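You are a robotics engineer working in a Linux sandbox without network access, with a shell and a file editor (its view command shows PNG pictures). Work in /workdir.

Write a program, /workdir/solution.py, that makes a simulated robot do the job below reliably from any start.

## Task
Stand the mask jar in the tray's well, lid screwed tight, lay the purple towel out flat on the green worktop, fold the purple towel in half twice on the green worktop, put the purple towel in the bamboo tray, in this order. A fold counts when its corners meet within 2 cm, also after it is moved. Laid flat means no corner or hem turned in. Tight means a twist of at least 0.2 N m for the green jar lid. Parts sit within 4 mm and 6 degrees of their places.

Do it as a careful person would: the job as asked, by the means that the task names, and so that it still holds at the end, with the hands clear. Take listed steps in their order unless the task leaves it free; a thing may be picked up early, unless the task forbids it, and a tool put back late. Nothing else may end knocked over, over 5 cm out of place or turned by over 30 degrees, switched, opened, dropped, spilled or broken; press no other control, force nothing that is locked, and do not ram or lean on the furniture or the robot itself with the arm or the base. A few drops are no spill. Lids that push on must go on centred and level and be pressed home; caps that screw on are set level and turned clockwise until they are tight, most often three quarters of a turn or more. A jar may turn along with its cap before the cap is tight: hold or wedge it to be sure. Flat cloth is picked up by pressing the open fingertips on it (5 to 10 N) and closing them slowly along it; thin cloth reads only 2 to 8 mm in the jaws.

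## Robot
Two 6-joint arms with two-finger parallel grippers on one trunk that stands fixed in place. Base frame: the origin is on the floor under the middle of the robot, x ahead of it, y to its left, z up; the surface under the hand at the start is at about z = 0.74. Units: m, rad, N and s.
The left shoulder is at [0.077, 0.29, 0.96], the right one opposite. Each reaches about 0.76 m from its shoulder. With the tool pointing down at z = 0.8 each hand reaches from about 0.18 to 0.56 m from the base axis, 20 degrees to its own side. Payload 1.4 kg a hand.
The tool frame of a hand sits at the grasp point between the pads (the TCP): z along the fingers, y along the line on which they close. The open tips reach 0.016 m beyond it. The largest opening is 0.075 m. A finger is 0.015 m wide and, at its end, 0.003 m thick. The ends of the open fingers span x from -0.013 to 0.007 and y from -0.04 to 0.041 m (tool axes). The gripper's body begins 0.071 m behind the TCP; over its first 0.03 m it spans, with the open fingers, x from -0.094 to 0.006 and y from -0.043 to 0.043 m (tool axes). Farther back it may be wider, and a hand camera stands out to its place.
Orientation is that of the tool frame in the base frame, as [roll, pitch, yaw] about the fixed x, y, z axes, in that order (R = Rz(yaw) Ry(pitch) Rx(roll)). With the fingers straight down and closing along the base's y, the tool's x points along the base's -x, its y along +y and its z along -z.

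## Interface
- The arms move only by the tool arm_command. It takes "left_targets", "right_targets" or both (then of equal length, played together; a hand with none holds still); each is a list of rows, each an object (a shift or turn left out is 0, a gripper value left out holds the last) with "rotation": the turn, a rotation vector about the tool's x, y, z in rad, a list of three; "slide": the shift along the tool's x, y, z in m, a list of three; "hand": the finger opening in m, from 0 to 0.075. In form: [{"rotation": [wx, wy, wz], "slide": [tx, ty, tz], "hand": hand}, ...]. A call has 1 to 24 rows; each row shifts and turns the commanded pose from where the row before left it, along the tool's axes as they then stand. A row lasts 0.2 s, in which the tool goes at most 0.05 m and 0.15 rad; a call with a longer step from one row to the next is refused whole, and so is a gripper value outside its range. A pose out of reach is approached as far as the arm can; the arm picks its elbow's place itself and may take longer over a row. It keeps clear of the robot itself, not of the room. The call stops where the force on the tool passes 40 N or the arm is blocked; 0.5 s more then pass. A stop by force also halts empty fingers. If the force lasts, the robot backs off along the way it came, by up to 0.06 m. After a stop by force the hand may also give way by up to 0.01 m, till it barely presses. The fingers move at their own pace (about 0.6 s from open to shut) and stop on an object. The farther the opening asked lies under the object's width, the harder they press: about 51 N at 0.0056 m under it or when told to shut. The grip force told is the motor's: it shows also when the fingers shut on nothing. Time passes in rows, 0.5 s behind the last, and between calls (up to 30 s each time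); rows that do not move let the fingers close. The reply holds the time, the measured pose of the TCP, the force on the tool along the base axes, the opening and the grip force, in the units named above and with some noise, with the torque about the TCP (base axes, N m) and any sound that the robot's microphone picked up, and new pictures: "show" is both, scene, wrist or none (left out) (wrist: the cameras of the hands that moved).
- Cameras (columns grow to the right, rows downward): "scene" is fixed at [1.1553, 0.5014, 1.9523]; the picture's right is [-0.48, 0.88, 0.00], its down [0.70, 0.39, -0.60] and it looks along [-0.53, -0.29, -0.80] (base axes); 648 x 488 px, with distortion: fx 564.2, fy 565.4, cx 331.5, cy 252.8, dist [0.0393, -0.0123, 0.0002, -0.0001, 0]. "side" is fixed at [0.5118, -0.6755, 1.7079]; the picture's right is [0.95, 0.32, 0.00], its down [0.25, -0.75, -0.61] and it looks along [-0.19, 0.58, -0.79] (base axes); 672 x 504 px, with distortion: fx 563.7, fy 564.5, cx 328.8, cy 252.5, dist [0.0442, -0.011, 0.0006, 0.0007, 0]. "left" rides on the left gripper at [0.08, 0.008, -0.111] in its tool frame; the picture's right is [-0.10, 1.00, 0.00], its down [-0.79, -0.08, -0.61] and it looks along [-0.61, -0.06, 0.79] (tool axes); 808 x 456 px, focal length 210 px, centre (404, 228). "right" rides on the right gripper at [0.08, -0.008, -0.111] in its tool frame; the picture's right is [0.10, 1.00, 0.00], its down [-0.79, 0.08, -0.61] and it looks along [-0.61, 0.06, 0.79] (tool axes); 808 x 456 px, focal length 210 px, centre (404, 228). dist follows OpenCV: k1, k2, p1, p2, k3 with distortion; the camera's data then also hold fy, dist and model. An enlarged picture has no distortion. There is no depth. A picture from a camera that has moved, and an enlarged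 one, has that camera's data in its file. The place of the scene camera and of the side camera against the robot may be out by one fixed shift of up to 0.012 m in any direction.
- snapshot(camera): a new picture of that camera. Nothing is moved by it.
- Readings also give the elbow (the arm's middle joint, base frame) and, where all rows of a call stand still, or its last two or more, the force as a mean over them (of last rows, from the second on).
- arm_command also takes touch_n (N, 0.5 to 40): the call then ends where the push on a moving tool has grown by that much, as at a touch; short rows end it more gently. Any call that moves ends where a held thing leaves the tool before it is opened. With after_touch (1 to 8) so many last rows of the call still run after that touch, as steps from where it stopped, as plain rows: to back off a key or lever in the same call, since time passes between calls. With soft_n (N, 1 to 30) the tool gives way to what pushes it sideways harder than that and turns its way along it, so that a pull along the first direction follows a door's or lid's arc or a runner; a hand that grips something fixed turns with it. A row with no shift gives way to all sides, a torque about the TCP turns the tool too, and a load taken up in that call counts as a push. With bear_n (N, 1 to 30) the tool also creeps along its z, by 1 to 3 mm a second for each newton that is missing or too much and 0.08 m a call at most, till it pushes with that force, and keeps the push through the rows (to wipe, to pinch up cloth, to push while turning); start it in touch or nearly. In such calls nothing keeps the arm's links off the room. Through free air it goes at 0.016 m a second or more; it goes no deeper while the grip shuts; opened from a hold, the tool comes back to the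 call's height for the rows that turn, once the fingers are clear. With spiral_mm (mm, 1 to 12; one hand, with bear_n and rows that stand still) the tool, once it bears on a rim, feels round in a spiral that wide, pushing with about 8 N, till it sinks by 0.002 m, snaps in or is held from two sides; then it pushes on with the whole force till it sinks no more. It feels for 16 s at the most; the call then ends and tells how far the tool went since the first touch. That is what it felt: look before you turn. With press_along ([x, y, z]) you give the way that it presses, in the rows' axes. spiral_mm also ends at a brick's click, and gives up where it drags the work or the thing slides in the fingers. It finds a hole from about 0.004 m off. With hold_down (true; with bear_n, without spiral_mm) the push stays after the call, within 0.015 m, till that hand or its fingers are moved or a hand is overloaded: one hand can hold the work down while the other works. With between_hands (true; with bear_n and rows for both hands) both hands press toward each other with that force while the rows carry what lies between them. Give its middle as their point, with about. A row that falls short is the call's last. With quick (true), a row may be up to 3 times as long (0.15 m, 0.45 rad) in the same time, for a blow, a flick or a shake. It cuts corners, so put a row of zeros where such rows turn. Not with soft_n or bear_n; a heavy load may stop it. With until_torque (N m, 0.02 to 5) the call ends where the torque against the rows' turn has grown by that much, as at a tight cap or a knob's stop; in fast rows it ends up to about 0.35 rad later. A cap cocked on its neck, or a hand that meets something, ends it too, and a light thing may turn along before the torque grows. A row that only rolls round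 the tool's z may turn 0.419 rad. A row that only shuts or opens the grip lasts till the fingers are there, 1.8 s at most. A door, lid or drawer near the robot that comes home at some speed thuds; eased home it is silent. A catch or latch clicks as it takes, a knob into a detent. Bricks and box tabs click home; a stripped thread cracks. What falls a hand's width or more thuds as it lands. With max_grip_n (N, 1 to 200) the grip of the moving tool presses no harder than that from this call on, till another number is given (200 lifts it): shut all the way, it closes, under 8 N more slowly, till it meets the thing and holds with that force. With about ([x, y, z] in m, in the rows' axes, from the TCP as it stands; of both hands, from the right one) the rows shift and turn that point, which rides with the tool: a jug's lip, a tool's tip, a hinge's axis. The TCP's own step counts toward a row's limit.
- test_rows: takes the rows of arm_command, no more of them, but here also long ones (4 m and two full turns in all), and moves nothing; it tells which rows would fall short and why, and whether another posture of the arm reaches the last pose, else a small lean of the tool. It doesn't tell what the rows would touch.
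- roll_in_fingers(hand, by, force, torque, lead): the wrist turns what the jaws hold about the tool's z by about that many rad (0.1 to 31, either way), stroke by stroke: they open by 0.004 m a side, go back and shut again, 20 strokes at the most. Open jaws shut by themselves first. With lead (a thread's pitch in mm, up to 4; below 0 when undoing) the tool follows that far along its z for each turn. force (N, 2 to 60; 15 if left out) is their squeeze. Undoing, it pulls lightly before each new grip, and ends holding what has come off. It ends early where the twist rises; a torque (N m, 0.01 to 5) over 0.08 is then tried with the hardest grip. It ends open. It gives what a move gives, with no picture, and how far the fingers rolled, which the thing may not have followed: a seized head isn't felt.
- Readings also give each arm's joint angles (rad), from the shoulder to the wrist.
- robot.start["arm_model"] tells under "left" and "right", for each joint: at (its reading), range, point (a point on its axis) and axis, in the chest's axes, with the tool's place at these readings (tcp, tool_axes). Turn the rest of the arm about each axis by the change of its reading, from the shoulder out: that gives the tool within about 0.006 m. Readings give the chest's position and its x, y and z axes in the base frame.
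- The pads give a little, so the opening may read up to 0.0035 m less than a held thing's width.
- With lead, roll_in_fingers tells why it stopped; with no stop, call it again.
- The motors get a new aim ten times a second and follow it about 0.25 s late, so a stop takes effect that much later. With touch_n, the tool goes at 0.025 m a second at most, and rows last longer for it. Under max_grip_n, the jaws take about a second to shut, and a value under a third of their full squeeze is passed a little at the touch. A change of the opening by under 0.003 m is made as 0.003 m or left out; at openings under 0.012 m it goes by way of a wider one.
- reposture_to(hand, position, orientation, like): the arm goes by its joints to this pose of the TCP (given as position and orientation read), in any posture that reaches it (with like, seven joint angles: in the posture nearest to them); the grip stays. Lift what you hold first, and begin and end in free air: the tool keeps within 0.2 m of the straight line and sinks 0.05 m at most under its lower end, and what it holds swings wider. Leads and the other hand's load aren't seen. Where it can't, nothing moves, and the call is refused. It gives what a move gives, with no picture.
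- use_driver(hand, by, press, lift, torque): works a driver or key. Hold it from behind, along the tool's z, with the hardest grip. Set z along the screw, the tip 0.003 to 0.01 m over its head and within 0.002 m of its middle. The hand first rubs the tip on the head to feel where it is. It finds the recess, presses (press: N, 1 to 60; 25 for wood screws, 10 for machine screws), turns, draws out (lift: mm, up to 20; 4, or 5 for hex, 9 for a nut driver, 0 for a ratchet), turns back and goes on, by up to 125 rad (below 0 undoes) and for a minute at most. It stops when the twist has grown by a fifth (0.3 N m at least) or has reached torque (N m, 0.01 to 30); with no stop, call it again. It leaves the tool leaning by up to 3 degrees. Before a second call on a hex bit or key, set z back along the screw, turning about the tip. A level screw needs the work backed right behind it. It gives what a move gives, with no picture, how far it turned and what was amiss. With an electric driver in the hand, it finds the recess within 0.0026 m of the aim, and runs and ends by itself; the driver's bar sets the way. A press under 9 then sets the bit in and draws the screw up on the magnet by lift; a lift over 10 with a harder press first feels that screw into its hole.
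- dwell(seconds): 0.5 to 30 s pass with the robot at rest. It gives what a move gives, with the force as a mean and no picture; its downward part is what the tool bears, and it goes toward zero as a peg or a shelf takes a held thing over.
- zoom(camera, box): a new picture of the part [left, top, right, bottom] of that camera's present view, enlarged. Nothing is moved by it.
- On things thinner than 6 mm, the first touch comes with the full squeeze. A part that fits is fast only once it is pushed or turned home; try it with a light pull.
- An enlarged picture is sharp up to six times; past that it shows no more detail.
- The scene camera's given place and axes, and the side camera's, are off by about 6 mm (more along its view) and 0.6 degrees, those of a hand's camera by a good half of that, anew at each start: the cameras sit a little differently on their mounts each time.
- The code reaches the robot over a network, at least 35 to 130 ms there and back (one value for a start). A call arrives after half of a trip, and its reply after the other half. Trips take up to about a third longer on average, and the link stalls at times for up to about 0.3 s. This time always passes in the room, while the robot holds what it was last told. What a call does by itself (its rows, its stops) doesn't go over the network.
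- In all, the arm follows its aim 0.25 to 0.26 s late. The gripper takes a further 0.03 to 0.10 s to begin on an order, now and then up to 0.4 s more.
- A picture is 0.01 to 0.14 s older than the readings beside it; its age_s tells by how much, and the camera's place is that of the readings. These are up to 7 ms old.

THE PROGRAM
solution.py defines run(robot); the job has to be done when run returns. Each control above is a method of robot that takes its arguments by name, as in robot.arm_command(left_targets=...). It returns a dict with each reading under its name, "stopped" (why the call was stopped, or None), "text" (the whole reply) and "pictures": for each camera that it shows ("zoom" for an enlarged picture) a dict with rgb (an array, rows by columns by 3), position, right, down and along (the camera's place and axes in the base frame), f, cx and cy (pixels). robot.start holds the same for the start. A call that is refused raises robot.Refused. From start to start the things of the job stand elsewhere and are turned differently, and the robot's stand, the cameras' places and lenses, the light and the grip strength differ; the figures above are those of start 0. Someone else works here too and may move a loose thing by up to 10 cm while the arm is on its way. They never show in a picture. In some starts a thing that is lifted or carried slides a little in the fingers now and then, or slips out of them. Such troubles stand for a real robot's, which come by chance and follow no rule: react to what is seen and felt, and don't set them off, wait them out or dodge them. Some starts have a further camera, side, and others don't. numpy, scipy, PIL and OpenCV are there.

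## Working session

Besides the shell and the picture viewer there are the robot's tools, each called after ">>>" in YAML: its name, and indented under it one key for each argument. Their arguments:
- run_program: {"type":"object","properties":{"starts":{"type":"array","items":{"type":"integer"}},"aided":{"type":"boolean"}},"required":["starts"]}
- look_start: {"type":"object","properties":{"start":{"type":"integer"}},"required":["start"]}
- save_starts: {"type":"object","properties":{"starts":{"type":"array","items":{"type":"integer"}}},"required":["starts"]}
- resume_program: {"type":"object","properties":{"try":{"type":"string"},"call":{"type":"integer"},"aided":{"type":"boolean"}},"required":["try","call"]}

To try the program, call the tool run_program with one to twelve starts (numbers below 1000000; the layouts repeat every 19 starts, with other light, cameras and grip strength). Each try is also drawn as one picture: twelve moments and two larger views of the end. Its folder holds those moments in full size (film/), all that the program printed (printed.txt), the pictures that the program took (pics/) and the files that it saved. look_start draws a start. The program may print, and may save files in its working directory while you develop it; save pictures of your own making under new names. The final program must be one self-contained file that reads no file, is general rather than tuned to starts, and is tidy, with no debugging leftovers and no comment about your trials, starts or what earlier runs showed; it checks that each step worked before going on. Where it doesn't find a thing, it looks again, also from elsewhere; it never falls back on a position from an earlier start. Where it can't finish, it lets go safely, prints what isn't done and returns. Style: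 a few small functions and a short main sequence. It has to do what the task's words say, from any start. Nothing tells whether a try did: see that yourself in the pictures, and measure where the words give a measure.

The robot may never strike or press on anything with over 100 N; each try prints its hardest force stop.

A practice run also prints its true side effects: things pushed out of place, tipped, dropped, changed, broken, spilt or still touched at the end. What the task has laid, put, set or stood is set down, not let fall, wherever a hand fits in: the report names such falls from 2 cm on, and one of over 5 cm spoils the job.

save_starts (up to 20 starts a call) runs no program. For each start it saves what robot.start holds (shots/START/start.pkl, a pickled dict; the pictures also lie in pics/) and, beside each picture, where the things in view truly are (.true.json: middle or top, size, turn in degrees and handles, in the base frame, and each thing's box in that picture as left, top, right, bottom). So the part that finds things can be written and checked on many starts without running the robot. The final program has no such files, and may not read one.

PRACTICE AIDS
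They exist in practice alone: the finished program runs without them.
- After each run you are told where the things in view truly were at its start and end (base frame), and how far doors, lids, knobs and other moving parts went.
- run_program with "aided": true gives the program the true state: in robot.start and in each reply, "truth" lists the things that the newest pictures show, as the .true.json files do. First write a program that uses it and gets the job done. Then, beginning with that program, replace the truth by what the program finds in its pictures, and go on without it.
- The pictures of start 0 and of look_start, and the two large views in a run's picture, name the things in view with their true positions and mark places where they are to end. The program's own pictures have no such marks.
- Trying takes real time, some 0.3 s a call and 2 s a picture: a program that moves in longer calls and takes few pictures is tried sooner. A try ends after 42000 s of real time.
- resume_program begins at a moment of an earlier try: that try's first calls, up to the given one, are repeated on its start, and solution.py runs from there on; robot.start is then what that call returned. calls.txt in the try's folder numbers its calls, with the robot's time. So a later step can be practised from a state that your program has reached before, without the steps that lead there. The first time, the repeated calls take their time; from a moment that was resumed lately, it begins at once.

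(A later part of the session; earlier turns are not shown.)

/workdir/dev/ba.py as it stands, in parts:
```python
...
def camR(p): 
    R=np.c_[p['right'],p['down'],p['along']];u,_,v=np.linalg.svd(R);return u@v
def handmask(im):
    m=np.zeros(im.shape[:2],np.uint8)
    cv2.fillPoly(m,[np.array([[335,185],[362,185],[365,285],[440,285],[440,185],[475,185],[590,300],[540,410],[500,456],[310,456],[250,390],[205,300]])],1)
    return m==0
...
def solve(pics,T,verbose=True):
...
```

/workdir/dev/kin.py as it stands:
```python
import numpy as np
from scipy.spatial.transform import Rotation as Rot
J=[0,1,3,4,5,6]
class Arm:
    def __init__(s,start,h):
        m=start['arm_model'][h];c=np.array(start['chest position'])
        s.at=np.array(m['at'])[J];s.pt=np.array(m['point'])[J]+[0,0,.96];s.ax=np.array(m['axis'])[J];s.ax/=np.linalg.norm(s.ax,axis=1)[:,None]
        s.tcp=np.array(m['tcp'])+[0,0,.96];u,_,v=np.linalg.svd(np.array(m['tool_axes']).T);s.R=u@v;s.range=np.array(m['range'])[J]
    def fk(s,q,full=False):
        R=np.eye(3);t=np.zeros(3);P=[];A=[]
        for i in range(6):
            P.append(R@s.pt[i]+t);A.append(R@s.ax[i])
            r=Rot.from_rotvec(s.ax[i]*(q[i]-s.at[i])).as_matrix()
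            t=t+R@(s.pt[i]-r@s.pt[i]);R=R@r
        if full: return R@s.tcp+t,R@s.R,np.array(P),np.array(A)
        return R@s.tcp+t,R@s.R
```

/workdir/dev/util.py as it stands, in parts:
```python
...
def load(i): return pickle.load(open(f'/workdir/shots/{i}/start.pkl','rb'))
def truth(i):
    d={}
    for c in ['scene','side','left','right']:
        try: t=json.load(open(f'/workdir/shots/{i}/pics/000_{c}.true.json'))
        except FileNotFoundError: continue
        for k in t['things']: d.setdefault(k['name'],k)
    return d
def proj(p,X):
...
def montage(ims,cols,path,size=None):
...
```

```bash
cd /workdir/dev; cat > cal2.py <<'EOF'
from ba import *
from kin import *
np.set_printoptions(suppress=True,linewidth=200)
d=sys.argv[1]
L=pickle.load(open(d+'/log.pkl','rb'));B=pickle.load(open(d+'/ba.pkl','rb'))
arms={h:Arm(L[0][1],h) for h in('left','right')}
items=[(h,r) for h in('left','right') for c,r in L if h in r.get('pictures',{})]
n=len(items)//2
def pose(h,r,x):
    a=arms[h];q=np.array(r[h+'_joint angles'])[J];p=r['pictures'][h]
    p0,T0=a.fk(q);p1,T1=a.fk(q+x[:6])
    return T1@Rot.from_rotvec(x[9:12]).as_matrix()@T0.T@camR(p),p1+T1@(T0.T@(p['position']-p0)+x[6:9])+x[12:15]
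def calib(sel,free):
    its=[items[k] for k in sel]+[items[n+k] for k in sel];N=len(its)
    pics=[r['pictures'][h] for h,r in its];f=pics[0]['f'];cx=403.5;cy=227.5
    sift=cv2.SIFT_create(contrastThreshold=.02,enable_precise_upscale=True);K=[sift.detectAndCompute(cv2.cvtColor(p['rgb'],cv2.COLOR_RGB2GRAY),handmask(p['rgb']).astype(np.uint8)) for p in pics]
    bf=cv2.BFMatcher();M=[]
    rays=[np.c_[(np.array([k.pt for k in kp])-[cx,cy])/f,np.ones(len(kp))] for kp,_ in K]
    S=[np.array([k.size for k in kp]) for kp,_ in K];SS=[]
    for i in range(N):
        for j in range(i):
            m=np.array([(a.queryIdx,a.trainIdx) for a,b in bf.knnMatch(K[i][1],K[j][1],k=2) if a.distance<.7*b.distance])
            if len(m)>8 and np.linalg.norm(pics[i]['position']-pics[j]['position'])>.02: m=m[np.random.permutation(len(m))[:100]];M.append((i,j,rays[i][m[:,0]],rays[j][m[:,1]]));SS.append(S[i][m[:,0]])
    SS=np.concatenate(SS)
    I=np.concatenate([[m[0]]*len(m[2]) for m in M]);Jj=np.concatenate([[m[1]]*len(m[2]) for m in M]);A=np.concatenate([m[2] for m in M]);Bb=np.concatenate([m[3] for m in M])
    print('matches',len(I),'cross',((I>=N//2)&(Jj<N//2)).sum())
    sig=np.r_[np.tile(np.r_[[.005]*3,[.05]*3,[.003]*3,[.005]*3,[.02]*3],2),np.array([.02]*8)*free,np.tile([.002]*3+[.0005]*3,N)]
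    def poses(x):
        P=[pose(h,r,x[:15] if h=='left' else x[15:30]) for h,r in its];return np.array([p[0] for p in P]),np.array([p[1] for p in P])
    def res(R,C,y):
        k=y[:8].reshape(2,4);y=y[8:].reshape(N,6)
        def un(A,I):
            kk=k[(I>=N//2)*1];u=A[:,:2]+kk[:,2:];return np.c_[u*(1+kk[:,0]+kk[:,1]*(u*u).sum(1))[:,None],A[:,2]]
        Rr=Rot.from_rotvec(y[:,:3]).as_matrix()@R;Cc=C+y[:,3:]
        a=np.einsum('nij,nj->ni',Rr[I],un(A,I));b=np.einsum('nij,nj->ni',Rr[Jj],un(Bb,Jj));t=Cc[I]-Cc[Jj]
        ta=np.einsum('nji,nj->ni',Rr[Jj],np.cross(t,a));tb=np.einsum('nji,nj->ni',Rr[I],np.cross(t,b))
        return (np.cross(t,a)*b).sum(1)/np.sqrt((ta[:,:2]**2).sum(1)+(tb[:,:2]**2).sum(1))*f
    x=np.zeros(len(sig))
    for sc in (10,10,5,5,3,2,2,1,1,.5,.5,.5,.5,.5,.5,.5,.5):
        P=poses(x);r=res(*P,x[30:])
        Jm=np.stack([(res(*(poses(x+1e-6*e) if k<30 else P),(x+1e-6*e)[30:])-r)/1e-6 for k,e in enumerate(np.eye(len(x)))],1)
        w=sc*sc/(sc*sc+r*r)**2*.5;H=Jm.T@(Jm*w[:,None])+np.diag(1/sig**2);x=x-np.linalg.solve(H,Jm.T@(w*r)+x/sig**2)
    print('inl',(abs(r)<1).mean(),np.median(abs(r[abs(r)<2])),'intr',x[30:38].round(4),[round(np.median(abs(r[(abs(r)<2)&(SS>a)&(SS<2*a)])),2) for a in (1,2,4,8)])
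    print('perimage',np.degrees(x[38:].reshape(N,6)[:,:3].std(0)).round(2),(x[38:].reshape(N,6)[:,3:].std(0)*1e3).round(2))
    for k,h in enumerate(('left','right')):
        for y in (x[15*k:],): print(h,'dq',np.degrees(y[:6]).round(2),'mount',(y[6:9]*1e3).round(1),np.degrees(y[9:12]).round(2),'base',(y[12:15]*1e3).round(1))
        E=np.array([np.r_[(pose(h,r,x[15*k:15*k+15])[1]-b[3])*1e3,Rot.from_matrix(pose(h,r,x[15*k:15*k+15])[0]@b[2].T).as_rotvec(degrees=True)] for (hh,r),b in zip(items,B) if hh==h])
        print('   err med',np.median(E,0).round(2),'mad',np.median(abs(E-np.median(E,0)),0).round(2))
for free in (1e-4,1): calib([0,1,3,5,7,9,11,13,15,17,18,19,20,21],free)
EOF
python3 cal2.py ../runs/002_start3
```

```text
matches 9339 cross 2676
inl 0.5488810365135454 0.15902821144873291 intr [ 0.  0.  0. -0.  0.  0.  0.  0.] [np.float64(0.13), np.float64(0.11), np.float64(0.17), np.float64(0.39)]
perimage [0.08 0.09 0.1 ] [0.2  0.17 0.28]
left dq [-0.16  0.43  0.12  0.54 -0.57 -2.51] mount [ 3.7  1.9 -4.5] [ 0.16 -0.22 -0.01] base [11.1 -1.5 -1.1]
   err med [ 8.91 -0.29 -1.79  0.06  0.63 -0.02] mad [0.52 0.53 0.47 0.03 0.05 0.08]
right dq [-0.13  0.85 -0.2  -4.3  -0.14  2.51] mount [-0.1  2.5 -1.2] [-0.22 -0.08 -0.03] base [-11.1   1.5   1.1]
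   err med [ 7.56  1.28 -2.66  0.17  0.65 -0.11] mad [1.19 0.52 0.94 0.05 0.11 0.1 ]
matches 9339 cross 2676
inl 0.5485598029767641 0.15892431339611315 intr [0.0056 0.0014 0.0007 0.001  0.005  0.0013 0.0041 0.0017] [np.float64(0.13), np.float64(0.11), np.float64(0.17), np.float64(0.4)]
perimage [0.08 0.08 0.09] [0.19 0.16 0.28]
left dq [-0.14  0.41  0.18  0.49 -0.5  -2.43] mount [ 3.7  1.7 -3.8] [ 0.18 -0.21 -0.01] base [11.6 -0.7 -1.4]
   err med [ 9.3   0.16 -2.96  0.11  0.61  0.04] mad [0.5  0.53 0.39 0.03 0.05 0.08]
right dq [-0.11  0.77 -0.16 -4.32 -0.13  2.52] mount [-0.8  2.   0.4] [-0.15 -0.06 -0.02] base [-11.6   0.7   1.4]
   err med [ 7.65  0.14 -3.75  0.1   0.61 -0.11] mad [0.83 0.71 0.94 0.04 0.11 0.1 ]
```

```bash
cd /workdir/dev; python3 - <<'EOF'
s=open('cal2.py').read()
s=s.replace("for free in (1e-4,1): calib","""    R,C=poses(x);y=x[38:].reshape(N,6);R=Rot.from_rotvec(y[:,:3]).as_matrix()@R;C=C+y[:,3:]
    for name,(R,C) in dict(sift=(R,C),edge=(np.array([B[k][2] for k in sel+[n+k for k in sel]]),np.array([B[k][3] for k in sel+[n+k for k in sel]]))).items():
        a=np.einsum('nij,nj->ni',R[I],A);b=np.einsum('nij,nj->ni',R[Jj],Bb);t=C[Jj]-C[I];nn=np.cross(a,b)
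        s=(np.cross(t,b)*nn).sum(1)/(nn*nn).sum(1);X=C[I]+a*s[:,None]
        ang=np.linalg.norm(nn,axis=1)/np.linalg.norm(a,axis=1)/np.linalg.norm(b,axis=1)
        for z0,tol in((0,.05),(.74,.012),(.8,.012)):
            g=(abs(r)<.5)&(abs(X[:,2]-z0)<tol)&(ang>.08)
            s=least_squares(lambda p:(X[g,2]-p[0]-(X[g,:2]-[.4,0])@p[1:])/(tol/6),[z0,0,0],loss='cauchy');print(name,z0,g.sum(),s.x[0].round(4),np.degrees(s.x[1:]).round(2),np.median(abs(s.fun))*tol/6,X[g].std(0).round(2))
for free in (1e-4,): calib""")
open('cal3.py','w').write(s)
EOF
python3 cal3.py ../runs/002_start3
```

```text
matches 9339 cross 2676
inl 0.5465253239104829 0.1612030908187641 intr [ 0.  0.  0. -0.  0.  0.  0.  0.] [np.float64(0.12), np.float64(0.11), np.float64(0.17), np.float64(0.41)]
perimage [0.08 0.09 0.1 ] [0.2  0.17 0.28]
left dq [-0.16  0.43  0.12  0.54 -0.58 -2.51] mount [ 3.7  1.9 -4.6] [ 0.16 -0.22 -0.01] base [11.1 -1.6 -1.1]
   err med [ 8.9  -0.32 -1.76  0.06  0.63 -0.02] mad [0.53 0.54 0.47 0.03 0.05 0.08]
right dq [-0.13  0.84 -0.19 -4.31 -0.13  2.52] mount [-0.1  2.5 -1.2] [-0.22 -0.08 -0.03] base [-11.1   1.6   1.1]
   err med [ 7.52  1.31 -2.66  0.17  0.66 -0.12] mad [1.18 0.53 0.94 0.05 0.11 0.1 ]
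sift 0 853 -0.0002 [-0.97 -0.02] 0.0015324004760853419 [0.13 0.97 0.  ]
sift 0.74 227 0.7442 [-0.37 -0.05] 0.00504856373490894 [0.13 0.36 0.01]
sift 0.8 476 0.8002 [-0.04  0.14] 0.00539723214721773 [0.08 0.6  0.01]
edge 0 805 -0.0037 [-0.02  0.02] 0.0022112965657072495 [0.19 1.01 0.01]
edge 0.74 166 0.7425 [ 0.32 -0.24] 0.0038445224497933167 [0.15 0.41 0.01]
edge 0.8 470 0.7999 [0.17 0.28] 0.005009070121401453 [0.08 0.54 0.01]
```

```bash
cd /workdir; df -h . | tail -1; mkdir -p dev/parts; cat > dev/parts/a_motion.py <<'EOF'
"""Close the mask jar and stand it in the tray's well; spread the towel, fold it twice and lay it in the tray."""
import cv2
import numpy as np
from scipy import ndimage
from scipy.optimize import least_squares
from scipy.spatial.transform import Rotation

TOP = 0.74                      # height of the worktop
TIP = 0.016                     # how far the fingertips reach beyond the TCP
OPEN = 0.075
JOINTS = [0, 1, 3, 4, 5, 6]     # the readings that belong to real joints
UP = np.array([0.0, 0.0, 1.0])


class Failed(Exception):
    """A step could not be done."""


# ---------------------------------------------------------------- geometry

def turn(vector):
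    return cv2.Rodrigues(np.asarray(vector, float))[0]


def turn_between(first, second):
    return Rotation.from_matrix(second @ first.T).as_rotvec()


def facing(yaw=0.0, pitch=0.0, roll=0.0):
    """Fingers down, the camera looking toward yaw; pitch swings the fingertips that way."""
    return turn([0, 0, yaw]) @ turn([0, -pitch, 0]) @ turn([roll, 0, 0]) @ np.diag([-1.0, 1.0, -1.0])


def at(point, height):
    """The place that lies by height over the worktop at a point of it."""
    return np.array([point[0], point[1], TOP + height])


def norm(vector):
    return np.linalg.norm(vector, axis=-1)


def unit(vector):
    return vector / np.maximum(norm(vector), 1e-9)[..., None]


def heading(vector):
    return np.arctan2(vector[1], vector[0])


def toward(angle):
    return np.array([np.cos(angle), np.sin(angle)])


def wrap(angle):
    return (angle + np.pi) % (2 * np.pi) - np.pi


def square_up(matrix):
    u, _, v = np.linalg.svd(matrix)
    return u @ v


# ---------------------------------------------------------------- arms

class Arm:
    """One arm's kinematics, with the errors of its readings: joint zeros, base place and tilt, camera mount."""

    def __init__(self, side, start):
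        model = start["arm_model"][side]
        chest = np.array(start["chest position"])
        self.side, self.sign = side, 1 if side == "left" else -1
        self.zero = np.array(model["at"])[JOINTS]
        self.limits = np.array(model["range"])[JOINTS]
        self.points = np.array(model["point"])[JOINTS] + chest
        self.axes = unit(np.array(model["axis"])[JOINTS])
        self.tool = np.array(model["tcp"]) + chest, square_up(np.array(model["tool_axes"]).T)
        self.errors = np.zeros(17)
        self.read(start)
        self.aim = self.measured

    def read(self, reply):
        self.reply = reply
        self.joints = np.array(reply[self.side + "_joint angles"])[JOINTS]
        self.measured = (np.array(reply[self.side + "_position"]),
                         Rotation.from_euler("xyz", reply[self.side + "_orientation"]).as_matrix())
        self.gap = reply[self.side + "_finger_gap"]

    def chain(self, joints):
        axes, shift, points, ways = np.eye(3), np.zeros(3), [], []
        for point, axis, angle in zip(self.points, self.axes, joints - self.zero):
            points.append(axes @ point + shift)
            ways.append(axes @ axis)
            step = turn(axis * angle)
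            shift, axes = shift + axes @ (point - step @ point), axes @ step
        return axes @ self.tool[0] + shift, axes @ self.tool[1], np.array(points), np.array(ways)

    def corrected(self, joints, place, axes, errors, mount=False):
        """Where a frame that rides on the hand truly is, given where it was read."""
        read, true = self.chain(joints), self.chain(joints + errors[:6])
        place, axes = read[1].T @ (place - read[0]), read[1].T @ axes
        if mount:
            place, axes = place + errors[11:14], turn(errors[14:17]) @ axes
        tilt = turn([*errors[9:11], 0])
        place = true[0] + true[1] @ place - self.points[0]
        return self.points[0] + errors[6:9] + tilt @ place, tilt @ true[1] @ axes

    @property
    def pose(self):
        return self.corrected(self.joints, *self.measured, self.errors)

    def solve(self, place, axes, joints=None):
        """The joint readings at which the tool truly has this pose, or None where it is out of reach."""
        tilt = turn([*self.errors[9:11], 0])
        place, axes = self.points[0] + tilt.T @ (place - self.points[0] - self.errors[6:9]), tilt.T @ axes
        if joints is None:
            swing = -self.sign * heading(place - self.points[0])
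            joints = np.array([swing, 0.5, 1.5, 1.0, np.pi / 2, swing + self.sign * heading(-axes[:, 0] + axes[:, 2])])
        joints = joints + self.errors[:6]
        for _ in range(30):
            now, now_axes, points, ways = self.chain(joints)
            miss = np.r_[place - now, turn_between(now_axes, axes)]
            if norm(miss) < 1e-5:
                joints = joints - self.errors[:6]
                inside = (joints > self.limits[:, 0] + 0.01) & (joints < self.limits[:, 1] - 0.01)
                return joints if inside.all() else None
            slope = np.c_[np.cross(ways, now - points), ways].T
            step = np.linalg.solve(slope.T @ slope + 1e-6 * np.eye(6), slope.T @ miss)
            joints = joints + step * min(1.0, 0.4 / abs(step).max())
        return None

    def reaches(self, *poses):
        return all(self.solve(*pose) is not None for pose in poses)

    def rows_to(self, poses):
        """The rows that lead the commanded pose through these true poses."""
        rows, aim, joints = [], self.aim, self.joints
        for pose in poses:
            found = self.solve(*pose, joints)
            if found is None:
                offset = self.corrected(joints, *self.chain(joints)[:2], self.errors)
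                place, axes = self.chain(joints)[:2]
                goal = pose[0] - offset[0] + place, pose[1] @ offset[1].T @ axes
            else:
                joints, goal = found, self.chain(found)[:2]
            rows.append({"slide": (aim[1].T @ (goal[0] - aim[0])).tolist(),
                         "rotation": (aim[1].T @ turn_between(aim[1], goal[1])).tolist()})
            aim = goal
        self.aim = aim
        return rows

    @property
    def aimed(self):
        return self.corrected(self.joints, *self.aim, self.errors)


def blend(first, second, share):
    return first[0] + share * (second[0] - first[0]), turn(share * turn_between(first[1], second[1])) @ first[1]


class Body:
    """The robot, moved in true poses."""

    def __init__(self, robot):
        self.robot = robot
        self.left, self.right = self.arms = Arm("left", robot.start), Arm("right", robot.start)
        self.reply = robot.start

    def other(self, arm):
        return self.right if arm is self.left else self.left

    def take(self, reply, lost=()):
        self.reply = reply
        for arm in self.arms:
            arm.read(reply)
            if arm in lost:
                arm.aim = arm.measured
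        return reply

    def send(self, rows, **options):
        """Plays rows for one or both arms; gives why they were stopped, or None."""
        yields = any(key in options for key in ("bear_n", "soft_n"))
        for first in range(0, max(map(len, rows.values())), 24):
            targets = {arm.side + "_targets": part[first:first + 24] for arm, part in rows.items()}
            reply = self.robot.arm_command(**targets, **options)
            self.take(reply, rows if reply["stopped"] or yields else ())
            if reply["stopped"]:
                return reply["stopped"]
        return None

    def move(self, paths, step=0.035, hand=None, rest=1, **options):
        """Takes the arms through their poses together, in rows of at most step."""
        poses = {arm: [] for arm in paths}
        last = {arm: arm.aimed for arm in paths}
        for goals in zip(*paths.values()):
            goals = dict(zip(paths, goals))
            count = max(max(norm(goal[0] - last[arm][0]) / step, norm(turn_between(last[arm][1], goal[1])) / 0.13)
                        for arm, goal in goals.items())
            count = max(1, int(np.ceil(count)))
            for arm, goal in goals.items():
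                poses[arm] += [blend(last[arm], goal, (i + 1) / count) for i in range(count)]
            last = goals
        rows = {arm: arm.rows_to(poses[arm]) + [{} for _ in range(rest)] for arm in paths}
        if hand is not None:
            for part in rows.values():
                part[0]["hand"] = hand
        return self.send(rows, **options)

    def go(self, arm, *poses, **options):
        return self.move({arm: poses}, **options)

    def grip(self, arms, opening, force=200):
        return self.send({arm: [{"hand": opening}] for arm in arms}, max_grip_n=force)
EOF
cat > dev/exp2.py <<'EOF'


import pickle
SURVEY = [((0.28, 0.28, 0.98), (0.0, 0.0, 0.0)), ((0.38, 0.15, 0.96), (-0.4, 0.0, 0.0)), ((0.46, 0.24, 0.92), (-0.9, 0.0, 0.0)),
          ((0.47, 0.32, 0.97), (-0.1, 0.2, 0.0)), ((0.38, 0.33, 0.95), (0.7, 0.0, 0.0)), ((0.36, 0.22, 0.93), (0.3, 0.35, 0.2)),
          ((0.30, 0.16, 0.93), (-0.1, 0.0, -0.25)), ((0.36, 0.25, 1.0), (-0.3, 0.0, 0.0))]
def run(robot):
    b = Body(robot); log=[(None,robot.start)]
    for (x,y,z),(yaw,pitch,roll) in SURVEY:
        paths={a:[(np.array([x,a.sign*y,z]),facing(a.sign*yaw,pitch,a.sign*roll))] for a in b.arms}
        s=b.move(paths,show='wrist',rest=2)
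        print(s,[(a.reaches(paths[a][0]),np.round((a.pose[0]-paths[a][0][0])*1e3,1)) for a in b.arms])
        log.append((None,b.reply))
    for c in ('scene',): log.append((None,robot.snapshot(camera=c)))
    z=robot.zoom(camera='left',box=[300,100,500,250]); print({k:(v.shape if k=='rgb' else v) for k,v in z['pictures']['zoom'].items()}, z.keys())
    pickle.dump(log,open('log.pkl','wb'))
EOF
cat dev/parts/a_motion.py dev/exp2.py > solution.py
```

```text
/dev/vda        252G  1.6G   80G   2% /
```

>>> run_program:
  starts: [0,1,2,9]
  aided: true

```text
start 0: the program ran to its end; ended at 17 s after 10 calls; force stops 0; side effects: none; picture: runs/003_start0/film.png
truly, at the start (base frame, m): mask jar middle [0.412, 0.37, 0.764], turned 0.0 degrees; green jar lid middle [0.506, 0.371, 0.747], turned 146.0 degrees; purple towel middle [0.357, 0.093, 0.764], its own corners [[0.27, 0.072, 0.743], [0.391, -0.031, 0.743], [0.471, 0.134, 0.743], [0.257, 0.111, 0.765]], 26% lying open; green worktop top [0.435, -0.012, 0.74], turned -90.0 degrees; tray top [0.301, -0.348, 0.745], turned -90.0 degrees; bamboo tray middle [0.337, -0.348, 0.753], turned -90.0 degrees
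truly, at the end (base frame, m): mask jar middle [0.412, 0.37, 0.764], turned 0.0 degrees; green jar lid middle [0.506, 0.371, 0.747], turned 146.0 degrees; purple towel middle [0.357, 0.093, 0.764], its own corners [[0.27, 0.072, 0.743], [0.391, -0.031, 0.743], [0.471, 0.134, 0.743], [0.257, 0.111, 0.765]], 26% lying open; green worktop top [0.435, -0.012, 0.74], turned -90.0 degrees; tray top [0.301, -0.348, 0.745], turned -90.0 degrees; bamboo tray middle [0.337, -0.348, 0.753], turned -90.0 degrees; tester wipe middle [0.404, 0.517, 0.804], its own corners [[0.373, 0.55, 0.803], [0.375, 0.49, 0.803], [0.435, 0.484, 0.803], [0.433, 0.544, 0.803]], 100% lying open; compact lid middle [0.305, 0.57, 0.814], turned to -0.0 degrees (shut 0.0, open 115.0); blush compact middle [0.305, 0.57, 0.805], turned -90.0 degrees; stray mascara middle [0.395, 0.63, 0.86], turned 0.0 degrees; glass cloth middle [0.538, 0.588, 0.803], its own corners [[0.459, 0.66, 0.804], [0.467, 0.512, 0.803], [0.614, 0.517, 0.803], [0.606, 0.665, 0.803]], 100% lying open
truly, parts that move: compact lid turns from 0 (shut) to 115 (open) degrees: -0 at the start, -0 to -0 on the way, -0 at the end
None [(True, array([ 0.4, -0.9, -0.2])), (True, array([ 0.6, -0.9, -0.6]))]
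None [(True, array([-0.9,  0.8,  0.7])), (True, array([ 0.1, -0.1, -0.8]))]
None [(True, array([-1.7, -1. ,  2. ])), (True, array([0.2, 0.8, 0.4]))]
None [(True, array([-1.6, -0.1, -4.7])), (True, array([-0.7,  0.3, -4.4]))]
None [(True, array([ 1.1, -0.5, -1.1])), (True, array([ 1.6,  0.3, -1.4]))]
None [(True, array([ 0.1, -1.4,  0.1])), (True, array([-0.1,  0.7,  0.9]))]
None [(True, array([ 1.5, -1. ,  0.9])), (True, array([1.7, 1.6, 2. ]))]
None [(True, array([-1. , -1.2,  0. ])), (True, array([-0.8,  2.4, -0.2]))]
{'position': array([0.285 , 0.2808, 1.1101]), 'right': array([ 0.3854,  0.9228, -0.0048]), 'down': array([ 0.7305, -0.3018,  0.6126]), 'along': array([ 0.5638, -0.2397, -0.7903]), 'f': 637.1, 'cx': 416.2, 'cy': 389.1, 'age_s': 0.035, 'rgb': (456, 808, 3)} dict_keys(['stopped', 'text', '3.04 times; it has an f, cx and cy of its own', 'truth', 'pictures'])

start 1: the program ran to its end; ended at 17 s after 10 calls; force stops 0; side effects: none; picture: runs/003_start1/film.png
truly, at the start (base frame, m): mask jar middle [0.62, 0.358, 0.764], turned 161.0 degrees; green jar lid middle [0.433, 0.34, 0.747], turned 95.0 degrees; purple towel middle [0.547, 0.082, 0.763], its own corners [[0.455, 0.028, 0.743], [0.62, -0.02, 0.743], [0.675, 0.13, 0.743], [0.455, 0.035, 0.776]], 27% lying open; green worktop top [0.585, 0.038, 0.74], turned -90.0 degrees; tray top [0.451, -0.298, 0.745], turned -90.0 degrees; compact lid middle [0.455, 0.62, 0.814], turned to -0.0 degrees (shut 0.0, open 115.0); blush compact middle [0.455, 0.62, 0.805], turned -90.0 degrees; tester wipe middle [0.554, 0.567, 0.804], its own corners [[0.523, 0.6, 0.803], [0.525, 0.54, 0.803], [0.585, 0.534, 0.803], [0.583, 0.594, 0.803]], 100% lying open; stray mascara middle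 [0.545, 0.68, 0.86], turned 0.0 degrees; tester brush middle [0.488, 0.737, 0.808], turned 86.0 degrees; bamboo tray middle [0.487, -0.298, 0.753], turned -90.0 degrees; tester brush middle [0.488, 0.777, 0.808], turned 86.0 degrees
truly, at the end (base frame, m): mask jar middle [0.62, 0.358, 0.764], turned 161.0 degrees; green jar lid middle [0.433, 0.34, 0.747], turned 95.0 degrees; purple towel middle [0.547, 0.082, 0.763], its own corners [[0.455, 0.028, 0.743], [0.62, -0.02, 0.743], [0.675, 0.13, 0.743], [0.455, 0.035, 0.776]], 27% lying open; green worktop top [0.585, 0.038, 0.74], turned -90.0 degrees; tray top [0.451, -0.298, 0.745], turned -90.0 degrees; bamboo tray middle [0.487, -0.298, 0.753], turned -90.0 degrees; pink scent flask middle [0.425, -0.583, 0.774], turned -85.0 degrees; tester wipe middle [0.554, 0.567, 0.804], its own corners [[0.523, 0.6, 0.803], [0.525, 0.54, 0.803], [0.585, 0.534, 0.803], [0.583, 0.594, 0.803]], 100% lying open; compact lid middle [0.455, 0.62, 0.814], turned to -0.0 degrees (shut 0.0, open 115.0); blush compact middle [0.455, 0.62, 0.805], turned -90.0 degrees
truly, parts that move: compact lid turns from 0 (shut) to 115 (open) degrees: -0 at the start, -0 to -0 on the way, -0 at the end
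None [(True, array([-0.4,  0.6,  0.5])), (True, array([0.4, 0.7, 1.1]))]
None [(True, array([-1.8,  0.7, -1. ])), (True, array([ 0. , -0.7,  0.2]))]
None [(True, array([-1.5, -1.4,  1.5])), (True, array([-0.7,  1.4,  1.2]))]
None [(True, array([-1.1, -0.6, -4.6])), (True, array([-1.4,  0.6, -3.7]))]
None [(True, array([ 1.5, -0.4, -0.5])), (True, array([ 0.7,  0.5, -1.4]))]
None [(True, array([-0.2,  0.1, -0.3])), (True, array([-0.4, -0.6, -1.5]))]
None [(True, array([ 1.3, -0.1,  0.6])), (True, array([2. , 0.4, 1.8]))]
None [(True, array([-1. , -0.8, -0.6])), (True, array([-1.6,  1.5,  0. ]))]
{'position': array([0.2849, 0.2814, 1.1096]), 'right': array([ 0.3836,  0.9234, -0.0082]), 'down': array([ 0.7307, -0.2981,  0.6142]), 'along': array([ 0.5647, -0.2416, -0.7891]), 'f': 637.1, 'cx': 416.2, 'cy': 389.1, 'age_s': 0.024, 'rgb': (456, 808, 3)} dict_keys(['stopped', 'text', '3.04 times; it has an f, cx and cy of its own', 'truth', 'pictures'])

start 2: the program ran to its end; ended at 18 s after 10 calls; force stops 0; side effects: none; picture: runs/003_start2/film.png
truly, at the start (base frame, m): mask jar middle [0.554, 0.383, 0.764], turned -53.0 degrees; green jar lid middle [0.461, 0.219, 0.747], turned -75.0 degrees; purple towel middle [0.354, 0.099, 0.764], its own corners [[0.278, 0.022, 0.743], [0.45, 0.011, 0.743], [0.445, 0.189, 0.754], [0.276, 0.038, 0.772]], 27% lying open; green worktop top [0.435, -0.012, 0.74], turned -90.0 degrees; tray top [0.301, -0.348, 0.745], turned -90.0 degrees; compact lid middle [0.305, 0.57, 0.814], turned to -0.0 degrees (shut 0.0, open 115.0); blush compact middle [0.305, 0.57, 0.805], turned -90.0 degrees; tester wipe middle [0.404, 0.517, 0.804], its own corners [[0.373, 0.55, 0.803], [0.375, 0.49, 0.803],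 [0.435, 0.484, 0.803], [0.433, 0.544, 0.803]], 100% lying open; stray mascara middle [0.395, 0.63, 0.86], turned 0.0 degrees; tester brush middle [0.338, 0.687, 0.808], turned 86.0 degrees; tester brush middle [0.338, 0.727, 0.808], turned 86.0 degrees; bamboo tray middle [0.337, -0.348, 0.753], turned -90.0 degrees; glass cloth middle [0.538, 0.588, 0.803], its own corners [[0.459, 0.66, 0.804], [0.467, 0.512, 0.803], [0.614, 0.517, 0.803], [0.606, 0.665, 0.803]], 100% lying open
truly, at the end (base frame, m): mask jar middle [0.554, 0.383, 0.764], turned -53.0 degrees; green jar lid middle [0.461, 0.219, 0.747], turned -75.0 degrees; purple towel middle [0.354, 0.099, 0.764], its own corners [[0.278, 0.022, 0.743], [0.45, 0.011, 0.743], [0.445, 0.189, 0.754], [0.276, 0.038, 0.772]], 27% lying open; green worktop top [0.435, -0.012, 0.74], turned -90.0 degrees; tray top [0.301, -0.348, 0.745], turned -90.0 degrees; bamboo tray middle [0.337, -0.348, 0.753], turned -90.0 degrees; tester wipe middle [0.404, 0.517, 0.804], its own corners [[0.373, 0.55, 0.803], [0.375, 0.49, 0.803], [0.435, 0.484, 0.803], [0.433, 0.544, 0.803]], 100% lying open; compact lid middle [0.305, 0.57, 0.814], turned to -0.0 degrees (shut 0.0, open 115.0); blush compact middle [0.305, 0.57, 0.805], turned -90.0 degrees; stray mascara middle [0.395, 0.63, 0.86], turned 0.0 degrees; glass cloth middle [0.538, 0.588, 0.803], its own corners [[0.459, 0.66, 0.804], [0.467, 0.512, 0.803], [0.614, 0.517, 0.803], [0.606, 0.665, 0.803]], 100% lying open
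truly, parts that move: compact lid turns from 0 (shut) to 115 (open) degrees: -0 at the start, -0 to -0 on the way, -0 at the end
None [(True, array([-2. , -1. , -1.1])), (True, array([ 1. ,  0. , -0.6]))]
None [(True, array([-1.1,  0.9,  1.4])), (True, array([-0.1, -0.9,  0.1]))]
None [(True, array([-2.1, -0.3,  1.3])), (True, array([-2.4, -0.2,  1.8]))]
None [(True, array([-0.7,  0.2, -3.2])), (True, array([ 0.2,  0.2, -2.8]))]
None [(True, array([ 0.4,  0. , -1.2])), (True, array([ 0.2,  1. , -0.9]))]
None [(True, array([ 0.3,  0.3, -0.1])), (True, array([-0.8,  0.2,  0. ]))]
None [(True, array([ 1.2, -1.4,  1.8])), (True, array([ 0.5, -0.1,  1.7]))]
None [(True, array([-0.6, -1.5,  0.6])), (True, array([-0.7,  1.6, -1.5]))]
{'position': array([0.2845, 0.2807, 1.1102]), 'right': array([ 0.3874,  0.9219, -0.0031]), 'down': array([ 0.7261, -0.3031,  0.6172]), 'along': array([ 0.568 , -0.2415, -0.7868]), 'f': 637.1, 'cx': 416.2, 'cy': 389.1, 'age_s': 0.106, 'rgb': (456, 808, 3)} dict_keys(['stopped', 'text', '3.04 times; it has an f, cx and cy of its own', 'truth', 'pictures'])

start 9: the program ran to its end; ended at 17 s after 10 calls; force stops 0; side effects: none; picture: runs/003_start9/film.png
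truly, at the start (base frame, m): mask jar middle [0.371, 0.307, 0.764], turned 146.0 degrees; green jar lid middle [0.294, 0.088, 0.747], turned -149.0 degrees; purple towel middle [0.428, 0.023, 0.763], its own corners [[0.337, -0.041, 0.743], [0.503, -0.078, 0.743], [0.504, 0.11, 0.756], [0.35, -0.041, 0.781]], 26% lying open; green worktop top [0.485, -0.062, 0.74], turned -90.0 degrees; tray top [0.351, -0.397, 0.745], turned -90.0 degrees; bamboo tray middle [0.387, -0.397, 0.753], turned -90.0 degrees; tester wipe middle [0.454, 0.467, 0.804], its own corners [[0.423, 0.5, 0.803], [0.425, 0.44, 0.803], [0.485, 0.434, 0.803], [0.483, 0.494, 0.803]], 100% lying open; compact lid middle [0.355, 0.52, 0.814], turned to -0.0 degrees (shut 0.0, open 115.0); blush compact middle [0.355, 0.52, 0.805], turned -90.0 degrees
truly, at the end (base frame, m): mask jar middle [0.371, 0.307, 0.764], turned 146.0 degrees; green jar lid middle [0.294, 0.088, 0.747], turned -149.0 degrees; purple towel middle [0.428, 0.023, 0.763], its own corners [[0.337, -0.041, 0.743], [0.503, -0.078, 0.743], [0.504, 0.11, 0.756], [0.35, -0.041, 0.781]], 26% lying open; green worktop top [0.485, -0.062, 0.74], turned -90.0 degrees; tray top [0.351, -0.397, 0.745], turned -90.0 degrees; bamboo tray middle [0.387, -0.397, 0.753], turned -90.0 degrees; tester wipe middle [0.454, 0.467, 0.804], its own corners [[0.423, 0.5, 0.803], [0.425, 0.44, 0.803], [0.485, 0.434, 0.803], [0.483, 0.494, 0.803]], 100% lying open; compact lid middle [0.355, 0.52, 0.814], turned to -0.0 degrees (shut 0.0, open 115.0); blush compact middle [0.355, 0.52, 0.805], turned -90.0 degrees; stray mascara middle [0.445, 0.58, 0.86], turned 0.0 degrees; glass cloth middle [0.588, 0.538, 0.803], its own corners [[0.509, 0.61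, 0.804], [0.517, 0.462, 0.803], [0.664, 0.467, 0.803], [0.656, 0.615, 0.803]], 100% lying open; tester brush middle [0.388, 0.637, 0.808], turned 86.0 degrees
truly, parts that move: compact lid turns from 0 (shut) to 115 (open) degrees: -0 at the start, -0 to -0 on the way, -0 at the end
None [(True, array([-0.1, -1.3, -0.2])), (True, array([-1.1,  2.8,  0.2]))]
None [(True, array([-0.1, -1.9, -0.6])), (True, array([-1.7, -0.3,  1.2]))]
None [(True, array([-2.4,  0.2,  0.9])), (True, array([-4.3,  1.3,  1.5]))]
None [(True, array([-0.7, -0.9, -3.9])), (True, array([-1.3,  1.2, -3.6]))]
None [(True, array([-0.2, -0.6, -0.8])), (True, array([ 0.7, -0.1,  1.3]))]
None [(True, array([ 0.3, -1.3, -1.1])), (True, array([ 0. ,  0. , -1.5]))]
None [(True, array([3.3, 0.1, 1.9])), (True, array([2.4, 1.4, 1.1]))]
None [(True, array([-1.2, -0.7,  0.5])), (True, array([-1.7,  0.3,  0.8]))]
{'position': array([0.2846, 0.2809, 1.1104]), 'right': array([ 0.3854,  0.9227, -0.0043]), 'down': array([ 0.7292, -0.3018,  0.6141]), 'along': array([ 0.5653, -0.2397, -0.7893]), 'f': 637.1, 'cx': 416.2, 'cy': 389.1, 'age_s': 0.048, 'rgb': (456, 808, 3)} dict_keys(['stopped', 'text', '3.04 times; it has an f, cx and cy of its own', 'truth', 'pictures'])
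```

```bash
cd /workdir/dev; python3 -c "
from util import *
L=pickle.load(open('../runs/003_start2/log.pkl','rb'))
montage([L[k][1]['pictures'][h]['rgb'] for h in('left','right') for k in range(1,9)],4,'/tmp/a.png',(480,271))"
```

```text
(no output)
```

View /tmp/a.png

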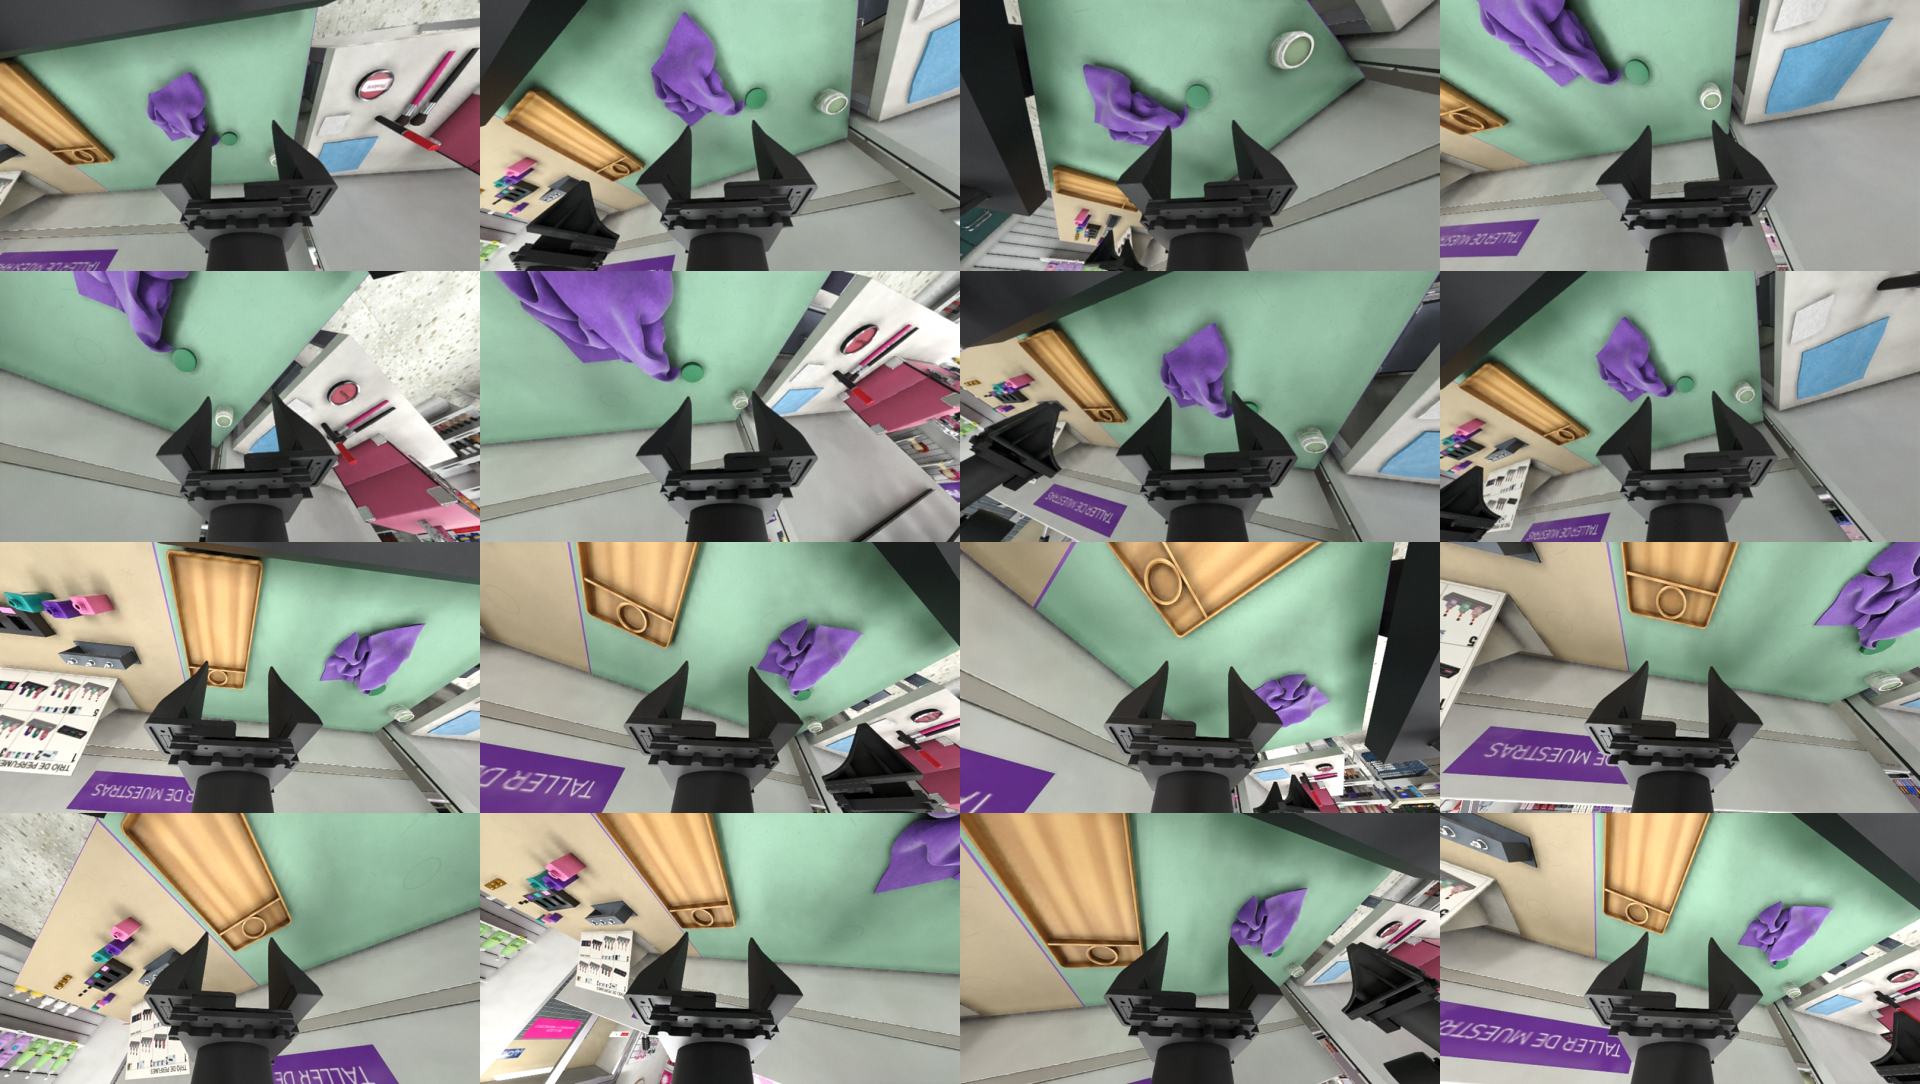

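```bash
cd /workdir/dev; cat > col.py <<'EOF'
from util import *
np.set_printoptions(suppress=True,linewidth=200,precision=2)
def ch(im):
    l=np.log(cv2.GaussianBlur(im.astype(np.float32),(0,0),1)+8);return np.dstack([l[...,1]-l[...,0],l[...,1]-l[...,2],l[...,1]])
D={}
for i in range(19):
    s=load(i);t=truth(i)
    for c in('scene','side'):
        p=s['pictures'][c];C=ch(p['rgb'])
        def samp(X):
            u=proj(p,X);u=u[(u[:,0]>1)&(u[:,1]>1)&(u[:,0]<C.shape[1]-2)&(u[:,1]<C.shape[0]-2)].round().astype(int)
            return np.median(C[u[:,1],u[:,0]],0) if len(u) else np.full(3,np.nan)
        def disc(c,r,z): g=np.random.uniform(-r,r,(200,2));return np.c_[g+c[:2],np.full(200,z)]
        w=samp(disc(np.array(t['green worktop']['top'])+[0,.1,0],.25,.74));D.setdefault('top',[]).append(w)
        for n,r,z in(('green jar lid',.01,.754),('purple towel',.05,.77),('mask jar',.006,.783),('tray',.06,.745)):
            D.setdefault(n,[]).append(samp(disc(np.array(t[n].get('centre',t[n].get('top'))),r,z))-w)
for k,v in D.items(): print(k,np.nanpercentile(v,[0,5,50,95,100],axis=0).T.tolist() and np.nanpercentile(v,[0,5,50,95,100],axis=0).T.ravel())
W=[]
for i in range(19):
    for c in('left','right'):
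        C=ch(load(i)['pictures'][c]['rgb']).reshape(-1,3);g=C[(C[:,0]>.08)&(C[:,1]>.0)&(C[:,2]>4.3)];W.append(np.r_[np.median(g,0),len(g)/1e4,np.subtract(*np.percentile(g,[90,10],axis=0))])
print(np.percentile(W,[0,5,50,95,100],axis=0))
EOF
python3 col.py
```

```text
Traceback (most recent call last):
  File "/workdir/dev/col.py", line 14, in <module>
    w=samp(disc(np.array(t['green worktop']['top'])+[0,.1,0],.25,.74));D.setdefault('top',[]).append(w)
                         ~^^^^^^^^^^^^^^^^^
KeyError: 'green worktop'
```

```bash
cd /workdir/dev; sed -i "s/np.array(t\['green worktop'\]\['top'\])+\[0,.1,0\]/np.array(t['bamboo tray']['centre'])+[.1,.44,0]/" col.py; python3 col.py
```

```text
top [0.09 0.13 0.21 0.26 0.3  0.08 0.1  0.14 0.19 0.21 4.97 4.99 5.14 5.26 5.31]
green jar lid [ 0.01  0.05  0.32  0.52  0.55 -0.13  0.02  0.14  0.24  0.26 -0.42 -0.37 -0.22  0.01  0.09]
purple towel [-0.6  -0.59 -0.54 -0.48 -0.41 -0.85 -0.84 -0.78 -0.7  -0.67 -1.15 -1.04 -0.79 -0.6  -0.57]
mask jar [-0.21 -0.19 -0.1  -0.07  0.05 -0.12 -0.1   0.06  0.07  0.1  -0.16 -0.12  0.02  0.2   0.25]
tray [-0.47 -0.47 -0.44 -0.4  -0.3   0.23  0.24  0.29  0.33  0.33 -0.14 -0.12 -0.01  0.09  0.1 ]
[[ 0.15  0.09  4.94  4.28  0.03  0.02  0.23]
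 [ 0.16  0.11  5.06  4.58  0.03  0.03  0.25]
 [ 0.22  0.14  5.25  8.31  0.04  0.03  0.34]
 [ 0.26  0.19  5.33 11.04  0.06  0.05  0.42]
 [ 0.28  0.2   5.35 11.81  0.2   0.09  0.43]]
```

```bash
cd /workdir/dev; cat > v3.py <<'EOF'
from util import *
ims=[]
for s in (0,1,2,9):
    L=pickle.load(open(f'../runs/003_start{s}/log.pkl','rb'))
    for h in('left','right'):
        P=[L[k][1]['pictures'][h]['rgb'] for k in range(9)]
        m=np.median(P,0).astype(np.uint8)
        ims.append(cv2.resize(m[185:265,315:495],None,fx=4,fy=4,interpolation=cv2.INTER_CUBIC))
        o=[]
        for p in P:
            l=np.log(cv2.blur(p,(3,3)).reshape(-1,3)+8.);u=l[:,1]-l[:,0];v=l[:,1]-l[:,2];g=(u>.07)&(v>.03)&(l[:,1]>4.4);o.append((np.median(u[g]),np.median(v[g]),np.median(l[g,1])))
        print(s,h,np.mean(o,0).round(3),np.std(o,0).round(3))
ims=ims[:4]
montage(ims,2,'/tmp/a.png')
EOF
python3 v3.py
```

```text
0 left [0.189 0.175 5.09 ] [0.003 0.003 0.051]
0 right [0.196 0.17  5.022] [0.003 0.003 0.031]
1 left [0.162 0.199 5.245] [0.003 0.003 0.045]
1 right [0.213 0.149 5.229] [0.002 0.002 0.047]
2 left [0.231 0.143 5.228] [0.003 0.003 0.045]
2 right [0.222 0.149 5.266] [0.002 0.003 0.048]
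9 left [0.244 0.135 5.2  ] [0.002 0.001 0.036]
9 right [0.221 0.143 5.202] [0.002 0.003 0.067]
```

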